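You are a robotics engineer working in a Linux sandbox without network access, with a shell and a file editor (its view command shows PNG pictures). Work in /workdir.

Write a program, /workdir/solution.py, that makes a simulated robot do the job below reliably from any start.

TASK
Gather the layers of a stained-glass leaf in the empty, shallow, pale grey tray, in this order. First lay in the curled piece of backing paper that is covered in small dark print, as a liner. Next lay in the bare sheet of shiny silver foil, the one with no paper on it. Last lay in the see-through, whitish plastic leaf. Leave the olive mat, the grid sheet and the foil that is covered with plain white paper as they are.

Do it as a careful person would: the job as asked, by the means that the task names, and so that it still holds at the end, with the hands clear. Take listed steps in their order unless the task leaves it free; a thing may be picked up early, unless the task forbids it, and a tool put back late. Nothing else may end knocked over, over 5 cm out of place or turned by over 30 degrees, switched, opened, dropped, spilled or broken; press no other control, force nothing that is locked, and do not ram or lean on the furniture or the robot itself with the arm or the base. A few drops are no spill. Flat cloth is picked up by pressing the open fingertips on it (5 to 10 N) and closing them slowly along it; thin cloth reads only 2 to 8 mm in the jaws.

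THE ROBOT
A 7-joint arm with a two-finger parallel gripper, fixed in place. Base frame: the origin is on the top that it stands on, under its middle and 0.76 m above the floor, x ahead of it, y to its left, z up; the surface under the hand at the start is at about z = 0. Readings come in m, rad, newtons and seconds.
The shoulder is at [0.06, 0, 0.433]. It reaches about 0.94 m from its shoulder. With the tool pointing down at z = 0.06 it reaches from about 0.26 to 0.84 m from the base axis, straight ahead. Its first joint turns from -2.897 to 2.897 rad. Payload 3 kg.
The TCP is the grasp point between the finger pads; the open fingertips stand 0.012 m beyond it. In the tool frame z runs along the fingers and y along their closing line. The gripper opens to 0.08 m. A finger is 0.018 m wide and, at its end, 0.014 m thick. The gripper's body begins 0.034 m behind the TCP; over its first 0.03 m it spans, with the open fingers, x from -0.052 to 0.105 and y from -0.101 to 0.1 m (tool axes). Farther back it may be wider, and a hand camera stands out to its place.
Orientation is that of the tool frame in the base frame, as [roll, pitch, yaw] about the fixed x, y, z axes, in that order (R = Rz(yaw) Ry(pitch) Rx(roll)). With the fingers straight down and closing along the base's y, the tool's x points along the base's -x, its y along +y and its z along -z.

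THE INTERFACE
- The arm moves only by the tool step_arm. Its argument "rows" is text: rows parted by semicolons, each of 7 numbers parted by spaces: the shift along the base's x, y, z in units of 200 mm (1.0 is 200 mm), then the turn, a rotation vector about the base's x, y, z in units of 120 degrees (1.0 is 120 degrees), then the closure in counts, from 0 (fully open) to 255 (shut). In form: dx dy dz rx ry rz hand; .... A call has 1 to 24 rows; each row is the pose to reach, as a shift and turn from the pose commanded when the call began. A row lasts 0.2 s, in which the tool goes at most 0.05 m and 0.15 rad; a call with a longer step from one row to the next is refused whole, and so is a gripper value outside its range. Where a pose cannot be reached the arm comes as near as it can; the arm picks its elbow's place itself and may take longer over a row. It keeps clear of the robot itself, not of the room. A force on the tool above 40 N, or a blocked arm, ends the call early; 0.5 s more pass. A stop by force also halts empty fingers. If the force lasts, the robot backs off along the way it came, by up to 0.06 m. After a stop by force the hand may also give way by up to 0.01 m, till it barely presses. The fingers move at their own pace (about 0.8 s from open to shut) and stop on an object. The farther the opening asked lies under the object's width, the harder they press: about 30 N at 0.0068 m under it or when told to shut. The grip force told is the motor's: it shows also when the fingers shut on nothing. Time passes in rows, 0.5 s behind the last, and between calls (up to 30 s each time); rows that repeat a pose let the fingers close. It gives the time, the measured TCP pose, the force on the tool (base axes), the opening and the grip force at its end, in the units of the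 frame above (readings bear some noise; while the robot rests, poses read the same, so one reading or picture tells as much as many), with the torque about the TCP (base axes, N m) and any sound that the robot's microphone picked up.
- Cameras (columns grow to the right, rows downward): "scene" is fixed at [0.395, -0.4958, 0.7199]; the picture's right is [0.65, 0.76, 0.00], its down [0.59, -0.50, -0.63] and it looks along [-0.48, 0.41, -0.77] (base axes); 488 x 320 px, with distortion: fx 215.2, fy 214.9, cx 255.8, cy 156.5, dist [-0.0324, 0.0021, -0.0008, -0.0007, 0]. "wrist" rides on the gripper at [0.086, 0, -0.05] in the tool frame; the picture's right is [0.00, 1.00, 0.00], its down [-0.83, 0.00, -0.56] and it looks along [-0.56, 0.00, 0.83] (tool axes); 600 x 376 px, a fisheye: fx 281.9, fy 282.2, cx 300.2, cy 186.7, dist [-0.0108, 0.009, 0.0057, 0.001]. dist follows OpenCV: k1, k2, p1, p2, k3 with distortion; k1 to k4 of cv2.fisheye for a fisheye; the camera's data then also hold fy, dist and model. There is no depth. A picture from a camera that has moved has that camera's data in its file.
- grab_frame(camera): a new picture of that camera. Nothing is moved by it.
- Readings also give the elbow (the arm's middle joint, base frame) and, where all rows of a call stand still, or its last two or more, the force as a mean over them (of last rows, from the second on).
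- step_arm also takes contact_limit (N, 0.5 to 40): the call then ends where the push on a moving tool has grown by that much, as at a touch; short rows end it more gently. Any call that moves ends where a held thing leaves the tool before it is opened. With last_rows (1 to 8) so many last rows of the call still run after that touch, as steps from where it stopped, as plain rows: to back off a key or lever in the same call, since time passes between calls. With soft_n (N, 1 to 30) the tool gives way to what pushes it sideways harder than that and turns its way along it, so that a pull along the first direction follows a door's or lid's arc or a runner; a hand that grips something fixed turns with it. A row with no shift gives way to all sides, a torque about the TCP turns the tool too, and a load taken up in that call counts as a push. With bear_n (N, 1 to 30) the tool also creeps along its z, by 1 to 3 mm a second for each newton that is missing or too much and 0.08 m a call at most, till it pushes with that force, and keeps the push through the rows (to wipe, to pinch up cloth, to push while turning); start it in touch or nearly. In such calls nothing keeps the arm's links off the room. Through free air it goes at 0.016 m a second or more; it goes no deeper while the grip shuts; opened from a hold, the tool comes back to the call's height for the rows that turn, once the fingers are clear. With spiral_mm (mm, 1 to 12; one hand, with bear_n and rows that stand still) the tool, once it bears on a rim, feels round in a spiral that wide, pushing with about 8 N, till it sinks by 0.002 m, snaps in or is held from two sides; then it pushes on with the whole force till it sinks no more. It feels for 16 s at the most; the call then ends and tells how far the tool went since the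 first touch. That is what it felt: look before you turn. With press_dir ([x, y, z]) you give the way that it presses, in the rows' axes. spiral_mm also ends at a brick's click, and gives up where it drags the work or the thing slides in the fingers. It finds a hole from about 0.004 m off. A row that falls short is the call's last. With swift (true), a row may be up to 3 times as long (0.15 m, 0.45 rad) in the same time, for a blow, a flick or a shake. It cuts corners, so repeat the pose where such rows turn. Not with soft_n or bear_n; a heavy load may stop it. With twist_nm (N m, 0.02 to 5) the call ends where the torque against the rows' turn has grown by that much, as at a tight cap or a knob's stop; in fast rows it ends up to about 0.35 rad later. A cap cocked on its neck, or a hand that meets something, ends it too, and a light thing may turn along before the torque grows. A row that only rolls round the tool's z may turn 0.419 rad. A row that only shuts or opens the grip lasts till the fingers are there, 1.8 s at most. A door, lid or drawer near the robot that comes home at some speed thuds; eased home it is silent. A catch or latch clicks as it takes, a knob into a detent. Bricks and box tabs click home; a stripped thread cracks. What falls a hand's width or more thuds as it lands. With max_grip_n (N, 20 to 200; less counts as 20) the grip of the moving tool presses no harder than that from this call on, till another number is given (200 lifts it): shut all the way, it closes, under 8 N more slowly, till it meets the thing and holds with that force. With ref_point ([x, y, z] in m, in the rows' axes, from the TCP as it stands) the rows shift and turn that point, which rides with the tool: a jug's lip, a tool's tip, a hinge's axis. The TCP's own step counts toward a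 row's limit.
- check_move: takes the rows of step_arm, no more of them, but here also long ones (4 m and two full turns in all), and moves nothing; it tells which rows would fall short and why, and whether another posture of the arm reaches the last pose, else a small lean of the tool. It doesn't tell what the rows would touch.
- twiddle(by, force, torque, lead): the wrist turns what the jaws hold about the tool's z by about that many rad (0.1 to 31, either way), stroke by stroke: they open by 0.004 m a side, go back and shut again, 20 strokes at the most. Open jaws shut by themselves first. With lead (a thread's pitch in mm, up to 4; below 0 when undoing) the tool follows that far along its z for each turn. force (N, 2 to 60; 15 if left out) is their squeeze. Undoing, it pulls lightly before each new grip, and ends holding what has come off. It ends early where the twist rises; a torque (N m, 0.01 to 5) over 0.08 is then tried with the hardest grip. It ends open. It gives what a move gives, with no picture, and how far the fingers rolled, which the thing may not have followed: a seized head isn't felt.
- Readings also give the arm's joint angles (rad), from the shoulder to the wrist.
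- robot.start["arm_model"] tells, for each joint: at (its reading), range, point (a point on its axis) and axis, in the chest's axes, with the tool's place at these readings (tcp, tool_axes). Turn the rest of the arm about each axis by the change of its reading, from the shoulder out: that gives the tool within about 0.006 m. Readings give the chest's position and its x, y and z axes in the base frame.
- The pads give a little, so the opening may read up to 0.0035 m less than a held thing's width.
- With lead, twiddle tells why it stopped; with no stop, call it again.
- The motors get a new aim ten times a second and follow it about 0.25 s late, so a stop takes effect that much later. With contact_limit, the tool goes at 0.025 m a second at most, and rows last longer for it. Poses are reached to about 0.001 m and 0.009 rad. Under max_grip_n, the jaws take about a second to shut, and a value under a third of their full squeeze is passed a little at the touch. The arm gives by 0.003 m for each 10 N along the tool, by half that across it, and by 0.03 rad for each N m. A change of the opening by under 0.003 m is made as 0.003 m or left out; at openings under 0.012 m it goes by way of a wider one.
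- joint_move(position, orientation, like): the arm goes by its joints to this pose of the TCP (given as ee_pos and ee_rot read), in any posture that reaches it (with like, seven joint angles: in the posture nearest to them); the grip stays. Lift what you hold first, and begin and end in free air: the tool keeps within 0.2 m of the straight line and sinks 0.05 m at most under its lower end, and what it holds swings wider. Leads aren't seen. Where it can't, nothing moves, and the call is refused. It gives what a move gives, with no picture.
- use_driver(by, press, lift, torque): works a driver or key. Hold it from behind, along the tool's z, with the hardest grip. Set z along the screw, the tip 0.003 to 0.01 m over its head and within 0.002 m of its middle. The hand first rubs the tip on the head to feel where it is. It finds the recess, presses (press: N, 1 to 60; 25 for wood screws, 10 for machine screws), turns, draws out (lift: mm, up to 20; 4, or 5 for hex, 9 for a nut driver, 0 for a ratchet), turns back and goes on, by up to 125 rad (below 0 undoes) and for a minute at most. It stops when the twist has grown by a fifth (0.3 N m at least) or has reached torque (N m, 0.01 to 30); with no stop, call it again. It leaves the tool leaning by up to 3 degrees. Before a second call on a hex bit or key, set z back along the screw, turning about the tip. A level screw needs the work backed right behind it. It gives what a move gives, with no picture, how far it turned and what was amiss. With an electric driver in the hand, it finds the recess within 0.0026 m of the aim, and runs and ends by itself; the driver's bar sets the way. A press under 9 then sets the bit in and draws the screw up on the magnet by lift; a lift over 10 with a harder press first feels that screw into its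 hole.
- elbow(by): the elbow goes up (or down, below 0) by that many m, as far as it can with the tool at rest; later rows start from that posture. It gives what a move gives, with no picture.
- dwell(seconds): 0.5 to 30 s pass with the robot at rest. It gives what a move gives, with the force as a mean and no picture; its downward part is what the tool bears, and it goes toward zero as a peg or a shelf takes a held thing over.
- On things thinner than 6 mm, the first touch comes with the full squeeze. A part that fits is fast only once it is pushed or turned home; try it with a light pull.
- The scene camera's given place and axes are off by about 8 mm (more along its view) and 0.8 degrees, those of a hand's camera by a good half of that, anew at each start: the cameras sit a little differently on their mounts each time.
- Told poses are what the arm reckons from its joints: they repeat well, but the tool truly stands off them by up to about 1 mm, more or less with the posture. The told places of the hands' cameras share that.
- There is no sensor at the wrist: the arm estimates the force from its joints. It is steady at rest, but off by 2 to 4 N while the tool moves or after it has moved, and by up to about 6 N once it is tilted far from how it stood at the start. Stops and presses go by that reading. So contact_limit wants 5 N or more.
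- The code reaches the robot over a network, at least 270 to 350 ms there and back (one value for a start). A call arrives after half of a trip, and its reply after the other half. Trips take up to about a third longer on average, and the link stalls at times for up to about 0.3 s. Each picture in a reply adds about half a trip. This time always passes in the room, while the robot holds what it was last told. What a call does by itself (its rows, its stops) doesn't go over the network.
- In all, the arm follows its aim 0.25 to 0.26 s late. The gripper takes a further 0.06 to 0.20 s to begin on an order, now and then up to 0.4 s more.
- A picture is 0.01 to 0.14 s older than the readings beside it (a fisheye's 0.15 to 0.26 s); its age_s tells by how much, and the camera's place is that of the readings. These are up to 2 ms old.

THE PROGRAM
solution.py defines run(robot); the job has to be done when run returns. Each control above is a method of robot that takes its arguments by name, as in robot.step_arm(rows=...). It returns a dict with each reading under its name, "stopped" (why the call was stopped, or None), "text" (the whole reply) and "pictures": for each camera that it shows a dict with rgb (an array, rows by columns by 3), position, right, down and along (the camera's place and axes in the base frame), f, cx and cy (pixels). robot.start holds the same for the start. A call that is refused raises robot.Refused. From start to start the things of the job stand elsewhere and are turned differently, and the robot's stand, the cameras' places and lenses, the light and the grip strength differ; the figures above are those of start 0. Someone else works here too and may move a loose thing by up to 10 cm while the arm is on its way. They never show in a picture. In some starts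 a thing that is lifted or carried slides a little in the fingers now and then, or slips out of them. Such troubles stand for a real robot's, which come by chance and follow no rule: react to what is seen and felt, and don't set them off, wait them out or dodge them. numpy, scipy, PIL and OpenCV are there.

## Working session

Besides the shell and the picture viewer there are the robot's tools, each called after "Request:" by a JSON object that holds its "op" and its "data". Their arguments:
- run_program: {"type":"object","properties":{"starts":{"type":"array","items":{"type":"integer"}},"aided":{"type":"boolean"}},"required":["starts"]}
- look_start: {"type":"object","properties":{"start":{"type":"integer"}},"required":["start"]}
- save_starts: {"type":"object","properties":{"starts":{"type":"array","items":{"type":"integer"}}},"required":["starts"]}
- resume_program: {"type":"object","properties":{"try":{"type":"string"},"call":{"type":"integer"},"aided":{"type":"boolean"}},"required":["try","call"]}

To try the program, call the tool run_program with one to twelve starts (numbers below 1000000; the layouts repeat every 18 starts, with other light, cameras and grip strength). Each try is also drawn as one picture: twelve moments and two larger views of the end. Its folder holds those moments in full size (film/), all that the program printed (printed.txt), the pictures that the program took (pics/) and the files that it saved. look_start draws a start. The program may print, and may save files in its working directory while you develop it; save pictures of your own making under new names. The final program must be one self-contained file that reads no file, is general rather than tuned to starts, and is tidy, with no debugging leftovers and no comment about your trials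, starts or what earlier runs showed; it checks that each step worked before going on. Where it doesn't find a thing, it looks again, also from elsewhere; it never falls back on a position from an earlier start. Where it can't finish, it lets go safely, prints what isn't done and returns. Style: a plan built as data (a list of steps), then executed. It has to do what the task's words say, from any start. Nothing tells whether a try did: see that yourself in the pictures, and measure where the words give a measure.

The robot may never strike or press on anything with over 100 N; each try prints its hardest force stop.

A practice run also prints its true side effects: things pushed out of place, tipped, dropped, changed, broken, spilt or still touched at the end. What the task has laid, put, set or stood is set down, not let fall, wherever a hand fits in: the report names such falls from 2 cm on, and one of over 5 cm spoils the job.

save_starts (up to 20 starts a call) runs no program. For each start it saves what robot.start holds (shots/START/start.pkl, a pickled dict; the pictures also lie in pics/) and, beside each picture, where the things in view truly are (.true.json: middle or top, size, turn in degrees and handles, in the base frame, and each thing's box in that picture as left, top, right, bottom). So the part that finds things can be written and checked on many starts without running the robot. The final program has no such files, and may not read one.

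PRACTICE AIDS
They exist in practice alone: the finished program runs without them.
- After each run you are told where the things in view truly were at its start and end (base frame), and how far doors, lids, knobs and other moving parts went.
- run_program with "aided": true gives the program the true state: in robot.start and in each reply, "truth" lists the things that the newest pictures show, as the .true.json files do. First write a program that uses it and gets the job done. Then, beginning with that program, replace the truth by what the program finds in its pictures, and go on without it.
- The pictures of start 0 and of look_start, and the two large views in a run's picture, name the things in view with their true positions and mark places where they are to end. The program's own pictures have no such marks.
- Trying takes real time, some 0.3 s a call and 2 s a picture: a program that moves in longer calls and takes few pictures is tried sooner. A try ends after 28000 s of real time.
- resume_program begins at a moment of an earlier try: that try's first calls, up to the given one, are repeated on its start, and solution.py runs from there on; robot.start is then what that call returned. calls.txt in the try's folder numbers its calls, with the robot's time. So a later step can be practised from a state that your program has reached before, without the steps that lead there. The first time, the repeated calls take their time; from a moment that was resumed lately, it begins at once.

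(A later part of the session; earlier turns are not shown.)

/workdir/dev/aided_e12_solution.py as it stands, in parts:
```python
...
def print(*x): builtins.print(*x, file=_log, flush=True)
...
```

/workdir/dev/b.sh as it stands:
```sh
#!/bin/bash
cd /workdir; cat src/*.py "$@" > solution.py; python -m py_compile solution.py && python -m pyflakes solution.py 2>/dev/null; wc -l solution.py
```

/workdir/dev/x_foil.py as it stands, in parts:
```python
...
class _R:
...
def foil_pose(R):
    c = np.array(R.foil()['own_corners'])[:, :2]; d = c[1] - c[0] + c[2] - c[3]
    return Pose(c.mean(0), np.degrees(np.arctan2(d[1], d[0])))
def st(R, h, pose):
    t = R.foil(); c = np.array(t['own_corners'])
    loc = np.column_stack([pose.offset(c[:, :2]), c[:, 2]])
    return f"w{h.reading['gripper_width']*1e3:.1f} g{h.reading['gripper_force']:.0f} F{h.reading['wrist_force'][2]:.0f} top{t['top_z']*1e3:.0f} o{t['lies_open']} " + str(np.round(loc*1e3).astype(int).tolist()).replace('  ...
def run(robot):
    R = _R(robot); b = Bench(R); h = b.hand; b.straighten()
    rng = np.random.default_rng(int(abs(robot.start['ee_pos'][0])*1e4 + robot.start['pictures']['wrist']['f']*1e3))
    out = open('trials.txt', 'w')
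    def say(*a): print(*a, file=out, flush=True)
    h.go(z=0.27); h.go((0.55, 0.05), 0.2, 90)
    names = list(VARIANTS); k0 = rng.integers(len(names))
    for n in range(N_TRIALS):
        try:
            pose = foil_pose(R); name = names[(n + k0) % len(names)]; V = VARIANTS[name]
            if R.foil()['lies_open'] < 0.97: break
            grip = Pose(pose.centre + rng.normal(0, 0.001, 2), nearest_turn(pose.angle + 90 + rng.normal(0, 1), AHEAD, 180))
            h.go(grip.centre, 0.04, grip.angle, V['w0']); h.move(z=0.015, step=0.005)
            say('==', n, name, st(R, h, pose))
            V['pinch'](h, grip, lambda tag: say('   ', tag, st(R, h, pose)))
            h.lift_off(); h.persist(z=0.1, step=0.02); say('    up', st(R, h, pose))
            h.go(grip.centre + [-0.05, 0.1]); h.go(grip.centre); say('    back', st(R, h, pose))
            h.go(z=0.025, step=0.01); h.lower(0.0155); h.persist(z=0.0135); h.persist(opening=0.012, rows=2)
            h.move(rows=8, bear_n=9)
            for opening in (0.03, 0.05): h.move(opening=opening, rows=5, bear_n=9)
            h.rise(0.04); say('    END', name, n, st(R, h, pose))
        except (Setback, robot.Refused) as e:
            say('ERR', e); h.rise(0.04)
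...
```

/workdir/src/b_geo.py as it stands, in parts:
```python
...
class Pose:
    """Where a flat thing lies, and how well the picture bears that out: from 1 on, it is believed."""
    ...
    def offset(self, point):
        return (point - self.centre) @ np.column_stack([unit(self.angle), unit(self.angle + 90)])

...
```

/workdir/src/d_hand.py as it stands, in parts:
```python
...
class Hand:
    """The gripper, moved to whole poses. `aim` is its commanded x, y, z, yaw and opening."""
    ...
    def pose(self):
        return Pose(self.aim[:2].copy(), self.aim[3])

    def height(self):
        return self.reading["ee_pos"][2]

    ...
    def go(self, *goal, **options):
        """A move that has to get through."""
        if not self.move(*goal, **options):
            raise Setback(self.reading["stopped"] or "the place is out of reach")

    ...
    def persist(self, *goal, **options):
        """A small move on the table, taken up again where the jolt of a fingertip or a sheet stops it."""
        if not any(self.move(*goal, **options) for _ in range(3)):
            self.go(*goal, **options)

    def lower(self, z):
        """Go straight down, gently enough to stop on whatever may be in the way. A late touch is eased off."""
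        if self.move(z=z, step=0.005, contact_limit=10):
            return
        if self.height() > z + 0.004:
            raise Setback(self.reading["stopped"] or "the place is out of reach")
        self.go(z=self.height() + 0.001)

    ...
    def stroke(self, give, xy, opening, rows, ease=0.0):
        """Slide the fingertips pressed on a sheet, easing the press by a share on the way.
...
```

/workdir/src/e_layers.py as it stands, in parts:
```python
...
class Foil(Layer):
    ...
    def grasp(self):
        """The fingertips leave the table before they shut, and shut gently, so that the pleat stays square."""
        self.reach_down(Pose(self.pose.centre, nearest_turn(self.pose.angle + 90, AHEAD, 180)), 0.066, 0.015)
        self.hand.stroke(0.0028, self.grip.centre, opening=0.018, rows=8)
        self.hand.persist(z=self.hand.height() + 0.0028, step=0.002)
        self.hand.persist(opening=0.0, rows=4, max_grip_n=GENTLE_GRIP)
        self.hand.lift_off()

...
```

```bash
cd /workdir && sed -n '/== pick up the foil/,/== find the plastic/p' runs/063_start465/log.txt | grep flat | cut -c1-200; echo; sed -n '/== pick up the foil/,/== carry the foil/p' runs/063_start215/log.txt | grep flat | cut -c1-200; echo; sed -n '/== find the plastic/,$p' runs/063_start478/log.txt | cut -c1-230
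```

```text
  #54 t110 p[579.2,100.3,59.8] y94 r-0.4 F[0.9,0.1,-0.7] w66.0 g0.1 max_grip_n   flat  c[580,100,0] top0 o1.0 [[514,45,0],[653,55,0],[646,155,0],[507,145,0]]
  #55 t113 p[578.9,99.0,14.3] y94 r-0.3 F[1.9,-0.2,0.3] w66.0 g0.0 contact_limit   flat  c[580,100,0] top0 o1.0 [[514,45,0],[653,55,0],[646,155,0],[507,145,0]]
  #56 t115 p[579.6,99.1,13.3] y94 r-0.1 F[-0.9,-1.1,5.3] w66.3 g0.3   flat  c[580,100,0] top0 o1.0 [[514,45,0],[654,55,0],[647,155,0],[507,145,0]]
  #57 t116 p[579.9,99.1,13.2] y94 r-0.0 F[-1.2,-1.5,6.8] w66.3 g0.2   flat  c[581,100,0] top0 o1.0 [[514,45,0],[654,55,0],[647,155,0],[507,145,0]]
  #58 t119 p[580.1,99.4,13.1] y94 r-0.0 F[-1.0,-1.0,7.0] w17.0 g1.0   flat  c[583,102,6] top31 o0.8 [[539,48,5],[635,55,5],[631,154,0],[534,147,6]]
  #59 t120 p[579.1,99.2,15.4] y94 r-0.0 F[0.5,-0.4,-1.1] w16.7 g0.1   flat  c[581,101,6] top32 o0.81 [[541,44,4],[636,57,3],[627,156,0],[527,142,3]]
  #60 t123 p[579.1,99.2,15.5] y94 r-0.0 F[0.6,-0.4,-0.6] w1.7 g22.9 max_grip_n   flat  c[582,97,7] top30 o0.66 [[562,42,0],[629,56,3],[620,153,10],[527,123,8]]
  #61 t124 p[579.2,99.2,27.9] y94 r-0.0 F[1.7,-0.2,-0.7] w1.7 g22.4   flat  c[582,98,16] top42 o0.66 [[565,40,10],[628,58,2],[620,153,22],[528,122,2]]
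    find_foil [641, 208] a0 r0.00 | flat  c[582,98,88] top115 o0.66 [[565,41,82],[628,58,74],[620,154,94],[528,122,74]]
  #69 t139 p[209.8,581.9,50.4] y95 r-0.3 F[0.9,-0.2,1.1] w1.7 g23.1 contact_limit   flat  c[213,580,39] top65 o0.67 [[197,523,33],[260,541,25],[250,637,45],[158,604,25]]
  #70 t140 p[209.9,581.8,50.5] y95 r-0.3 F[1.0,-0.2,1.0] w1.7 g22.6   flat  c[213,580,39] top65 o0.66 [[197,523,33],[260,541,25],[250,637,45],[158,604,25]]
  #72 t143 p[209.9,581.8,50.5] y95 r-0.3 F[1.0,-0.2,1.0] w1.7 g22.9   flat  c[213,580,39] top65 o0.66 [[197,522,33],[260,541,25],[250,637,45],[158,604,25]]
  #73 t145 p[209.6,581.5,20.1] y95 r-0.3 F[0.9,0.6,1.3] w1.7 g22.7 contact_limit   flat  c[213,580,12] top35 o0.67 [[190,527,10],[260,539,7],[249,637,15],[157,603,11]]
  #74 t146 p[209.5,581.7,19.2] y95 r-0.3 F[0.5,-0.5,4.3] w1.7 g22.6   flat  c[213,580,11] top34 o0.66 [[191,526,7],[260,540,9],[249,637,15],[158,604,16]]
  #75 t148 p[209.6,581.6,18.3] y95 r-0.3 F[1.3,0.5,0.6] w11.6 g0.1   flat  c[214,578,11] top30 o0.73 [[196,521,14],[258,533,9],[259,631,7],[159,607,19]]
  #76 t151 p[209.5,583.7,17.4] y95 r-0.2 F[-0.3,-0.9,9.5] w11.6 g0.1 bear_n   flat  c[214,580,10] top31 o0.74 [[195,523,13],[258,535,10],[260,633,7],[158,609,17]]
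  #77 t153 p[210.4,583.8,17.3] y95 r-0.1 F[1.4,-1.4,9.2] w29.9 g0.0 bear_n   flat  c[215,580,10] top27 o0.8 [[187,523,13],[268,536,10],[269,633,10],[150,608,18]]
  #78 t154 p[210.2,583.5,17.3] y95 r+0.0 F[2.4,0.9,9.1] w49.0 g0.0 bear_n   flat  c[210,581,12] top29 o0.83 [[174,530,24],[269,539,16],[266,634,11],[142,603,22]]
  #79 t156 p[209.5,581.5,26.3] y95 r-0.1 F[0.4,-0.6,-2.0] w49.6 g0.2   flat  c[210,578,12] top27 o0.85 [[180,520,17],[268,535,14],[264,632,21],[143,604,26]]
  #80 t158 p[209.8,582.2,70.0] y95 r-0.0 F[0.7,0.4,-1.6] w49.6 g0.1   flat  c[210,578,12] top27 o0.85 [[180,520,17],[268,535,14],[264,632,21],[143,604,26]]
    find_foil_in_tray [211, 581] a185 r2.64 | flat  c[210,578,12] top27 o0.85 [[180,520,17],[268,535,14],[264,632,21],[143,604,26]]

  #59 t119 p[580.8,50.0,60.9] y94 r-0.2 F[0.1,-0.1,-0.3] w65.9 g0.0 max_grip_n   flat  c[580,50,0] top0 o1.0 [[514,-5,0],[653,5,0],[646,105,0],[507,95,0]]
  #60 t121 p[580.4,49.9,14.8] y94 r-0.2 F[0.3,-0.2,0.1] w65.9 g0.0 contact_limit   flat  c[580,50,0] top0 o1.0 [[514,-5,0],[653,5,0],[646,105,0],[507,95,0]]
  #61 t123 p[580.9,50.1,13.4] y94 r-0.1 F[-0.1,-0.6,3.3] w66.1 g0.5   flat  c[580,50,0] top0 o1.0 [[514,-5,0],[653,5,0],[646,105,0],[507,95,0]]
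  #62 t125 p[581.1,50.1,13.3] y94 r-0.0 F[-0.8,-0.5,5.5] w66.1 g0.0   flat  c[580,50,0] top0 o1.0 [[514,-5,0],[654,5,0],[647,105,0],[507,95,0]]
  #63 t127 p[581.3,50.4,13.3] y94 r-0.0 F[-0.6,-0.9,7.0] w16.6 g1.5   flat  c[581,50,3] top23 o0.77 [[539,-3,0],[631,4,0],[623,103,0],[532,97,0]]
  #64 t129 p[580.2,50.4,15.6] y94 r-0.0 F[1.0,-0.5,-0.2] w16.3 g0.1   flat  c[580,50,4] top23 o0.93 [[530,-4,2],[637,5,0],[630,104,0],[523,96,0]]
  #65 t132 p[580.4,50.6,16.2] y94 r-0.0 F[1.1,-0.2,-0.1] w1.8 g20.6 max_grip_n   flat  c[580,50,4] top25 o0.77 [[538,-3,0],[630,4,0],[623,103,0],[531,97,0]]
  #66 t133 p[579.9,49.6,29.0] y94 r-0.0 F[-0.4,-0.6,-0.9] w1.8 g20.2   flat  c[580,50,11] top38 o0.73 [[540,-3,0],[627,3,0],[620,103,1],[533,96,0]]
    find_foil [676, 155] a89 r0.00 | flat  c[580,50,76] top109 o0.61 [[548,-3,56],[620,3,56],[612,102,56],[541,97,56]]

== find the plastic leaf
    find_leaf [136, 403] a0 r2.22 | aceta c[135,402,0] top0 o1.0 [[101,393,0],[145,367,0],[164,410,0],[127,436,0]]
    find_leaf [135, 395] a0 r0.48 | aceta c[135,402,0] top0 o1.0 [[101,393,0],[145,367,0],[164,410,0],[127,436,0]]
    find_leaf [135, 401] a0 r1.52 | aceta c[135,402,0] top0 o1.0 [[101,393,0],[145,367,0],[164,410,0],[127,436,0]]
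    find_leaf [467, -31] a0 r0.22 | aceta c[135,402,0] top0 o1.0 [[101,393,0],[145,367,0],[164,410,0],[127,436,0]]
  #91 pic x17_find_leaf p[136, 393, 171] w79.9
    find_leaf [136, 403] a0 r2.22 | aceta c[135,402,0] top0 o1.0 [[101,393,0],[145,367,0],[164,410,0],[127,436,0]]
  #94 pic x18_find_leaf p[136, 393, 110] w79.9
    find_leaf [136, 403] a0 r2.22 | aceta c[135,402,0] top0 o1.0 [[101,393,0],[145,367,0],[164,410,0],[127,436,0]]
== draw the leaf clear of the tray
  #95 t197 p[130.6,396.5,60.5] y51 r+0.2 F[-0.3,-0.2,-0.3] w40.1 g0.1   aceta c[135,402,0] top0 o1.0 [[101,393,0],[145,367,0],[164,410,0],[127,436,0]]
  #96 t200 p[130.5,396.4,15.6] y51 r+0.2 F[-0.5,0.9,0.5] w14.9 g0.1 contact_limit   aceta c[135,402,0] top0 o1.0 [[101,393,0],[145,367,0],[164,410,0],[127,436,0]]
  #97 t202 p[130.6,396.5,13.7] y51 r+0.2 F[-0.6,0.9,1.3] w14.9 g0.1   aceta c[135,402,0] top0 o1.0 [[101,393,0],[145,367,0],[164,410,0],[127,436,0]]
  #98 t204 p[131.1,397.0,13.7] y51 r-0.0 F[-1.0,-1.5,8.9] w12.2 g1.0   aceta c[134,403,0] top0 o1.0 [[101,395,0],[144,369,0],[163,411,0],[126,437,0]]
  #99 t206 p[122.6,387.0,13.5] y51 r+0.1 F[1.4,-0.5,6.0] w11.8 g1.1   aceta c[126,394,0] top0 o1.0 [[92,385,0],[136,359,0],[155,401,0],[118,427,0]]
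  #100 t208 p[122.5,386.2,26.8] y51 r+0.1 F[0.3,-1.1,-1.6] w14.6 g0.0   aceta c[126,393,0] top0 o1.0 [[92,385,0],[136,359,0],[155,401,0],[118,427,0]]
  #101 t209 p[122.1,386.5,70.1] y51 r+0.1 F[-0.4,-0.2,-1.2] w14.6 g0.0   aceta c[126,393,0] top0 o1.0 [[92,385,0],[136,359,0],[155,401,0],[118,427,0]]
  #105 pic x19_draw_leaf p[136, 394, 170] w79.9
    find_leaf [126, 394] a0 r2.22 | aceta c[126,393,0] top0 o1.0 [[92,385,0],[136,359,0],[155,401,0],[118,427,0]]
  #108 pic x20_draw_leaf p[126, 385, 111] w79.9
    find_leaf [126, 394] a0 r2.22 | aceta c[126,393,0] top0 o1.0 [[92,385,0],[136,359,0],[155,401,0],[118,427,0]]
== pick up the leaf
  check every row is in reach
  #110 t219 p[133.4,394.4,60.0] y90 r+1.0 F[-0.9,-1.4,-0.6] w54.5 g0.1 max_grip_n   aceta c[126,393,0] top0 o1.0 [[92,385,0],[136,359,0],[155,401,0],[118,427,0]]
  #111 t222 p[133.2,393.9,15.4] y90 r+0.9 F[-0.6,-0.5,-0.7] w54.5 g0.1 contact_limit   aceta c[126,393,0] top0 o1.0 [[92,385,0],[136,359,0],[155,401,0],[118,427,0]]
  #112 t224 p[133.2,394.1,13.0] y90 r+0.8 F[-1.0,-1.3,1.9] w54.2 g0.1   aceta c[126,393,0] top0 o1.0 [[92,385,0],[136,359,0],[155,401,0],[118,427,0]]
  #113 t226 p[133.2,394.2,12.7] y90 r+0.4 F[-2.5,-2.6,7.8] w54.0 g0.1   aceta c[126,393,0] top0 o1.0 [[92,385,0],[136,359,0],[155,401,0],[118,427,0]]
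  #114 t227 p[133.2,394.4,13.1] y90 r+0.8 F[-0.1,-0.4,-0.8] w54.0 g0.0  STOP stopped in row 1: the force on the tool passed its limit at 40 N (the readings are from after the stop); the c aceta c[126,394,0] top0 o1.0 [[92,386,0],[
  #115 t229 p[133.2,395.1,12.8] y90 r+0.7 F[-2.3,-7.0,22.7] w54.0 g0.9   aceta c[125,394,0] top0 o1.0 [[92,386,0],[134,360,0],[155,402,0],[118,428,0]]
  #116 t231 p[148.4,394.7,14.6] y90 r+0.6 F[-0.8,-0.4,-1.6] w18.0 g0.1   aceta c[122,394,0] top0 o1.0 [[89,387,0],[131,359,0],[152,401,0],[116,428,0]]
  #117 t233 p[149.2,394.4,30.3] y90 r+0.6 F[0.8,0.3,-1.3] w18.0 g0.0   aceta c[122,394,0] top0 o1.0 [[89,387,0],[131,359,0],[152,401,0],[116,428,0]]
  #118 t234 p[148.1,394.2,64.7] y90 r+0.2 F[0.7,-1.7,-0.1] w18.0 g0.1   aceta c[122,394,0] top0 o1.0 [[89,387,0],[131,359,0],[152,401,0],[116,428,0]]
  #119 t235 p[148.2,394.4,64.6] y90 r+0.2 F[0.4,-1.7,-0.3] w18.0 g0.0   aceta c[122,394,0] top0 o1.0 [[89,387,0],[131,359,0],[152,401,0],[116,428,0]]
  #120 pic x21_pick_leaf p[148, 394, 65] w18.0
    find_leaf [123, 394] a0 r2.22 | aceta c[122,394,0] top0 o1.0 [[89,387,0],[131,359,0],[152,401,0],[116,428,0]]
!! SETBACK Setback('it did not come along')
  #121 t237 p[148.2,394.4,64.6] y90 r+0.2 F[0.4,-1.7,-0.2] w18.0 g0.0   aceta c[122,394,0] top0 o1.0 [[89,387,0],[131,359,0],[152,401,0],[116,428,0]]
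  #122 t238 p[148.2,394.4,64.7] y90 r+0.2 F[0.5,-1.7,-0.3] w18.0 g0.1   aceta c[122,394,0] top0 o1.0 [[89,387,0],[131,359,0],[152,401,0],[116,428,0]]
  #123 pic x22_pick_leaf p[148, 394, 65] w18.0
    find_leaf [123, 394] a0 r2.22 | aceta c[122,394,0] top0 o1.0 [[89,387,0],[131,359,0],[152,401,0],[116,428,0]]
  #124 t240 p[148.4,394.7,69.3] y90 r+0.2 F[-0.5,-2.1,-0.1] w18.0 g0.0   aceta c[122,394,0] top0 o1.0 [[89,387,0],[131,359,0],[152,401,0],[116,428,0]]
== find the plastic leaf
  #128 pic x23_find_leaf p[125, 384, 170] w79.9
    find_leaf [123, 395] a0 r2.22 | aceta c[122,394,0] top0 o1.0 [[89,387,0],[131,359,0],[152,401,0],[116,428,0]]
  #131 pic x24_find_leaf p[122, 385, 110] w79.9
    find_leaf [123, 394] a0 r2.22 | aceta c[122,394,0] top0 o1.0 [[89,387,0],[131,359,0],[152,401,0],[116,428,0]]
== draw the leaf clear of the tray
== pick up the leaf
  check every row is in reach
  #133 t249 p[130.2,393.8,59.6] y90 r+1.2 F[-0.4,0.5,-0.5] w54.0 g0.1 max_grip_n   aceta c[122,394,0] top0 o1.0 [[89,387,0],[131,359,0],[152,401,0],[116,428,0]]
  #134 t252 p[129.7,394.4,15.0] y90 r+1.2 F[-0.2,-0.9,-0.6] w54.0 g0.1 contact_limit   aceta c[122,394,0] top0 o1.0 [[89,387,0],[131,359,0],[152,401,0],[116,428,0]]
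  #135 t254 p[129.6,394.5,13.1] y90 r+0.8 F[-0.8,-2.6,5.0] w54.0 g0.1   aceta c[122,394,0] top0 o1.0 [[89,387,0],[131,359,0],[152,401,0],[116,428,0]]
  #136 t255 p[129.6,394.5,12.9] y90 r+0.6 F[-1.5,-3.1,8.0] w53.8 g0.1   aceta c[122,394,0] top0 o1.0 [[89,387,0],[131,359,0],[152,401,0],[116,428,0]]
  #137 t256 p[130.4,394.6,13.1] y90 r+0.8 F[-0.6,-0.9,2.8] w54.0 g0.0  STOP stopped in row 2: the force on the tool passed its limit at 40 N (the readings are from after the stop); the c aceta c[114,394,0] top0 o1.0 [[79,388,0],[1
  #138 t258 p[130.3,394.7,13.1] y90 r+0.8 F[-0.7,-3.0,8.4] w54.0 g0.1   aceta c[114,394,0] top0 o1.0 [[79,388,0],[121,359,0],[143,400,0],[108,428,0]]
  #139 t261 p[144.3,395.6,14.9] y90 r+0.9 F[-0.8,1.1,1.0] w17.3 g3.0  STOP stopped in row 6: the held thing left the tool; the commanded pose is now the measured one aceta c[136,395,6] top18 o0.86 [[106,390,0],[143,362,12],[151,40
  #140 t262 p[144.4,395.4,27.0] y90 r+1.2 F[-0.3,0.4,-1.4] w16.8 g1.3   aceta c[135,394,15] top29 o0.82 [[108,385,0],[144,361,23],[151,400,16],[130,427,12]]
  #141 t264 p[144.2,394.8,65.0] y90 r+0.1 F[-0.9,1.0,-0.9] w16.8 g0.6   aceta c[137,392,49] top67 o0.62 [[122,382,22],[142,360,61],[151,399,54],[135,425,42]]
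  #142 t265 p[144.3,395.1,64.8] y90 r+0.1 F[-0.9,0.8,-0.7] w16.8 g0.6   aceta c[137,393,49] top67 o0.61 [[122,382,22],[142,360,61],[151,400,54],[135,426,42]]
  #143 pic x25_pick_leaf p[144, 395, 65] w16.8
    find_leaf [-28, 237] a0 r0.00 | aceta c[137,393,49] top67 o0.61 [[122,382,22],[142,360,61],[151,400,54],[135,426,42]]
== carry the leaf to the tray
  #144 t267 p[243.9,517.9,65.3] y92 r-0.1 F[-1.1,-1.2,-0.6] w16.8 g0.9   aceta c[237,515,49] top68 o0.61 [[222,504,22],[243,483,62],[251,523,54],[234,548,41]]
  #145 t268 p[243.7,517.6,65.2] y92 r-0.2 F[-1.0,-1.2,-0.3] w16.8 g0.9   aceta c[236,515,49] top68 o0.6 [[222,504,22],[242,482,61],[250,523,54],[233,548,42]]
  #146 pic x26_carry_leaf p[244, 518, 65] w16.8
    fit_tray [244, 530] a92 r1.40 | tray[243, 528] -88.0
    fit_tray [243, 530] a92 r1.39 | tray[243, 528] -88.0
== lay the leaf in
  #147 t272 p[233.5,553.0,64.6] y92 r-0.2 F[0.3,-1.3,0.9] w16.8 g0.6   aceta c[226,550,49] top67 o0.58 [[212,539,22],[232,518,61],[240,558,54],[223,583,41]]
  #148 t274 p[233.9,553.5,44.8] y92 r-0.2 F[1.3,0.1,0.7] w16.8 g0.8 contact_limit   aceta c[226,550,29] top47 o0.66 [[206,540,6],[233,518,41],[241,558,34],[222,583,22]]
  #149 t275 p[234.0,553.6,45.0] y92 r-0.2 F[1.3,0.1,0.6] w16.8 g1.0   aceta c[226,551,29] top47 o0.66 [[206,540,6],[233,518,41],[241,558,34],[222,584,22]]
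  #150 pic x27_lay_leaf p[234, 554, 45] w16.8
    fit_tray [244, 530] a92 r1.14 | tray[243, 528] -88.0
    fit_tray [243, 530] a92 r1.14 | tray[243, 528] -88.0
  #151 t277 p[234.0,553.6,45.0] y92 r-0.2 F[1.2,0.1,0.7] w16.8 g1.1   aceta c[226,551,29] top47 o0.66 [[206,540,6],[233,518,41],[241,558,34],[222,584,22]]
  #152 t279 p[234.1,553.3,35.9] y92 r-0.2 F[0.9,-1.0,0.0] w16.8 g0.8 contact_limit   aceta c[225,551,22] top38 o0.78 [[200,540,5],[234,518,32],[241,558,25],[219,584,15]]
  #153 t281 p[244.2,554.0,22.6] y92 r-0.2 F[-1.1,0.4,-0.2] w17.0 g1.1   aceta c[234,551,11] top25 o0.92 [[205,538,5],[247,520,18],[251,558,10],[225,583,5]]
  #154 t283 p[260.4,554.4,22.0] y92 r-0.1 F[-0.6,-0.4,-0.7] w50.2 g0.1   aceta c[236,551,9] top15 o1.0 [[204,543,5],[247,517,8],[262,560,6],[229,585,9]]
== see the leaf lie in the tray
  #155 t285 p[260.2,554.2,35.1] y92 r-0.1 F[0.8,-1.2,-2.1] w50.2 g0.0   aceta c[237,551,10] top16 o1.0 [[204,543,5],[247,517,11],[262,560,6],[229,585,10]]
  #156 t286 p[260.1,554.2,70.2] y92 r-0.1 F[0.1,-0.3,0.2] w50.2 g0.0   aceta c[237,551,10] top16 o1.0 [[204,543,5],[247,517,11],[262,560,6],[229,585,10]]
  #160 pic x28_see_leaf p[244, 518, 170] w79.9
    fit_tray [245, 528] a92 r2.22 | tray[243, 528] -88.0
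    find_leaf_in_tray [235, 556] a0 r3.16 | aceta c[237,551,10] top16 o1.0 [[204,543,5],[247,517,11],[262,560,6],[229,585,10]]
END tray[243, 528] -88.0 print c[242,518,7] top21 o0.78 [[293,496,4],[279,584,4],[186,569,4],[201,502,4]] flat  c[234,556,6] top11 o1.0 [[173,498,11],[308,514,7],[296,613,9],[160,597,8]] aceta c[237,551,10] top16 o1.0 [[204,543,5]
```

```bash
cd /workdir && sed -n 50,56p runs/063_start465/calls.txt | cut -c1-160; python3 - <<'EOF'
s=open('dev/x_foil.py').read()
head=s[:s.index('def run(robot):')]
open('dev/x_foil2.py','w').write(head+'''
def run(robot):
    R = _R(robot); h = Hand(R); h.go(); pose = foil_pose(R)
    print('rot', np.round(np.degrees(h.reading['ee_rot']), 2), h.reading['joint angles'])
    def log(tag): print(tag, st(R, h, pose), np.round(np.degrees(h.reading['ee_rot']), 1), np.round(pose.offset(np.array(h.reading['ee_pos'][:2]))*1e3, 1))
    grip = Pose(np.array([0.5795, 0.0995]), 94)
    h.go(grip.centre, 0.06, 94, W0); h.lower(0.015)
    pinch(h, grip, log)
    h.persist(z=h.height() + 0.0028, step=0.002); h.persist(opening=0.0, rows=4, max_grip_n=20); log('shut')
''')
EOF
cat > dev/xv5.py <<'EOF'
W0 = 0.066
def pinch(h, grip, log):
    h.stroke(0.0028, grip.centre, opening=0.018, rows=16); log('pleat')
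EOF
dev/b.sh dev/x_foil2.py dev/xv5.py
```

```text
50 105.0 s grab_frame
51 106.8 s step_arm
52 107.8 s step_arm
53 108.2 s grab_frame
54 110.4 s step_arm
55 113.1 s step_arm
56 115.0 s step_arm
1051 solution.py
```

Request:
{"op": "resume_program", "data": {"try": "063_start465", "call": 54, "aided": true}}

```text
start 465: the program ran to its end; ended at 130 s after 8 calls; force stops 0; side effects: spare foil is still touched; picture: runs/064_start465/film.png
truly, at the start (base frame, m): printed backing paper middle [0.298, 0.165, 0.004], its own corners [[0.289, 0.118, 0.01], [0.357, 0.119, 0.001], [0.356, 0.213, 0.0], [0.287, 0.212, 0.01]], 77% lying open; marker tray middle [0.214, 0.562, 0.011], turned -85.0 degrees; flat foil piece middle [0.58, 0.1, 0.0], its own corners [[0.514, 0.045, 0.0], [0.653, 0.055, 0.0], [0.646, 0.155, 0.0], [0.507, 0.145, 0.0]], 100% lying open; uncolored acetate leaf middle [0.135, 0.402, 0.0], its own corners [[0.101, 0.393, 0.0], [0.145, 0.367, 0.0], [0.164, 0.41, 0.0], [0.127, 0.436, 0.0]], 100% lying open; embossing folder cover middle [-0.3, 0.422, 0.049], turned to -0.0 degrees (shut 0.0, open 99.0); pencil middle [-0.07, 0.4, 0.004], turned 80.0 degrees; press bed middle [-0.3, 0.425, 0.04], slid to 0.0 (shut 0.0, open 0.23); eraser middle [-0.12, 0.285, 0.006], turned 15.0 degrees; glue bottle middle [-0.05, 0.6, 0.088], turned 0.0 degrees; glue stick middle [-0.12, 0.61, 0.049], turned 0.0 degrees; press crank middle [-0.415, 0.299, 0.103], turned to 0.0 degrees (shut 0.0, open 360.0); press roller middle [-0.415, 0.425, 0.071], turned to 0.0 degrees (shut 0.0, open 360.0); tape dispenser middle [-0.27, 0.595, 0.036], turned 0.0 degrees; pen pot middle [0.05, 0.585, 0.049], turned 0.0 degrees; cream card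 middle [-0.105, 0.14, 0.0], its own corners [[-0.05, 0.068, 0.0], [-0.055, 0.216, 0.0], [-0.16, 0.212, 0.0], [-0.155, 0.064, 0.0]], 100% lying open; embossing press middle [-0.415, 0.425, 0.059], turned 0.0 degrees
truly, at the end (base frame, m): printed backing paper middle [0.215, 0.547, 0.007], its own corners [[0.266, 0.524, 0.005], [0.252, 0.614, 0.004], [0.159, 0.6, 0.004], [0.173, 0.532, 0.004]], 78% lying open; marker tray middle [0.214, 0.562, 0.011], turned -85.0 degrees; flat foil piece middle [0.58, 0.1, 0.004], its own corners [[0.537, 0.047, 0.0], [0.629, 0.054, 0.0], [0.622, 0.153, 0.0], [0.53, 0.146, 0.0]], 74% lying open; uncolored acetate leaf middle [0.135, 0.402, 0.0], its own corners [[0.101, 0.393, 0.0], [0.145, 0.367, 0.0], [0.164, 0.41, 0.0], [0.127, 0.436, 0.0]], 100% lying open; ink pad middle [0.73, 0.125, 0.008], turned 0.0 degrees; brush tip cap middle [0.478, 0.216, 0.007], turned -176.0 degrees; card with a powdered leaf middle [0.585, 0.275, 0.0], its own corners [[0.635, 0.199, 0.0], [0.64, 0.347, 0.0], [0.535, 0.351, 0.0], [0.53, 0.203, 0.0]], 100% lying open; marker middle [0.475, 0.261, 0.007], turned -176.0 degrees; brush tip cap middle [0.457, 0.265, 0.007], turned 9.0 degrees; brush tip cap middle [0.41, 0.263, 0.008], turned 176.0 degrees; brush tip cap middle [0.377, 0.229, 0.007], turned -81.0 degrees; wood block stamp middle [0.835, 0.09, 0.014], turned 6.0 degrees; felt ink dauber middle [0.83, 0.16, 0.032], turned 0.0 degrees; marker middle [0.449, 0.31, 0.007], turned 9.0 degrees; fine tip cap middle [0.47, 0.338, 0.007], turned -176.0 degrees; marker middle [0.384, 0.274, 0.008], turned -68.0 degrees
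truly, parts that move: embossing folder cover turns from 0 (shut) to 99 (open) degrees: -0 at the start, -0 to -0 on the way, -0 at the end; press bed slides from 0 (shut) to 230 (open) mm: 0 at the start, 0 to 0 on the way, 0 at the end; press crank turns from 0 (shut) to 360 (open) degrees: 0 at the start, 0 to 0 on the way, 0 at the end; press roller turns from 0 (shut) to 360 (open) degrees: 0 at the start, 0 to 0 on the way, 0 at the end; alcohol spray bottle trigger turns from 0 (shut) to 20 (open) degrees: -0 at the start, -0 to -0 on the way, -0 at the end
rot [179.91  -0.23 -86.12] [0.414, 0.723, -0.166, 2.175, 0.401, 0.276, -1.737]
pleat w17.7 g2 F7 top23 o0.77 [[-46,-50,0],[47,-49,0],[47,51,0],[-46,50,0]] [-1.8e+02  1.0e-01 -8.6e+01] [ 0.  -0.7]
shut w1.7 g26 F-1 top24 o0.74 [[-47,-50,0],[46,-49,0],[46,50,0],[-47,49,0]] [-1.8e+02  1.0e-01 -8.6e+01] [-0.5 -0.8]
```

```bash
cd /workdir && sed -i 's/self.grip.centre, opening=0.018, rows=8)/self.grip.centre, opening=0.018, rows=16)/' src/e_layers.py && dev/b.sh && awk 'length>120' solution.py; python3 -c "import solution"; grep -nE "print\(|open\(|truth|pickle|import " solution.py; sed -n 1,67p src/c_find.py | tail -22; python3 - <<'EOF'
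import ast,re
s=open('/workdir/solution.py').read(); t=ast.parse(s)
names=set()
for n in ast.walk(t):
    if isinstance(n,(ast.FunctionDef,ast.ClassDef)): names.add(n.name)
for n in t.body:
    if isinstance(n,ast.Assign):
        for x in ast.walk(n.targets[0]):
            if isinstance(x,ast.Name): names.add(x.id)
print('unused:',[k for k in names if len(re.findall(r'\b'+k+r'\b',s))<2])
EOF
```

```text
1020 solution.py
7:import itertools
8:from collections import Counter, namedtuple
9:from contextlib import suppress
10:from dataclasses import dataclass
12:import cv2
13:import numpy as np
14:from scipy.optimize import least_squares
15:from scipy.spatial.transform import Rotation
1006:            print(f"Could not {step.words}: {trouble}")
1016:        print("The paper, the foil and the leaf lie in the tray.")
1020:    print("Not done:", "; ".join(step.words for step in left))
            place = span(0.001, sign * (TRAY_SIZE[axis] / 2 - 0.001))
            total = total + mean(wall, *oriented(axis, place, span(TRAY_SIZE[1 - axis]))) / 4
        return total

    pale, rim = chart.pale(), ramp(chart.morph(chart.light, cv2.MORPH_TOPHAT, 0.008), 0.03, 0.12)
    return chart.best_pose([chart.blue * pale, pale, rim * chart.seen], angles, rate, step, within).rated(1 / 0.3)


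def fit_tray(view, rough, within=np.inf):
    chart = Chart(view, rough.centre, 0.16, TRAY_HEIGHT, whole=True)
    return match_tray(chart, np.r_[near(rough.angle), near(rough.angle + 90)], 0.001, within)


def find_tray(view, centre, radius):
    chart = Chart(view, centre, radius + 0.14, TRAY_HEIGHT, whole=True)
    return fit_tray(view, match_tray(chart, range(0, 180, 3), 0.003))


def ground(chart):
    """The brightness with thin dark strokes taken out."""
    return chart.morph(chart.light, cv2.MORPH_CLOSE, 0.006)

unused: ['run']
```

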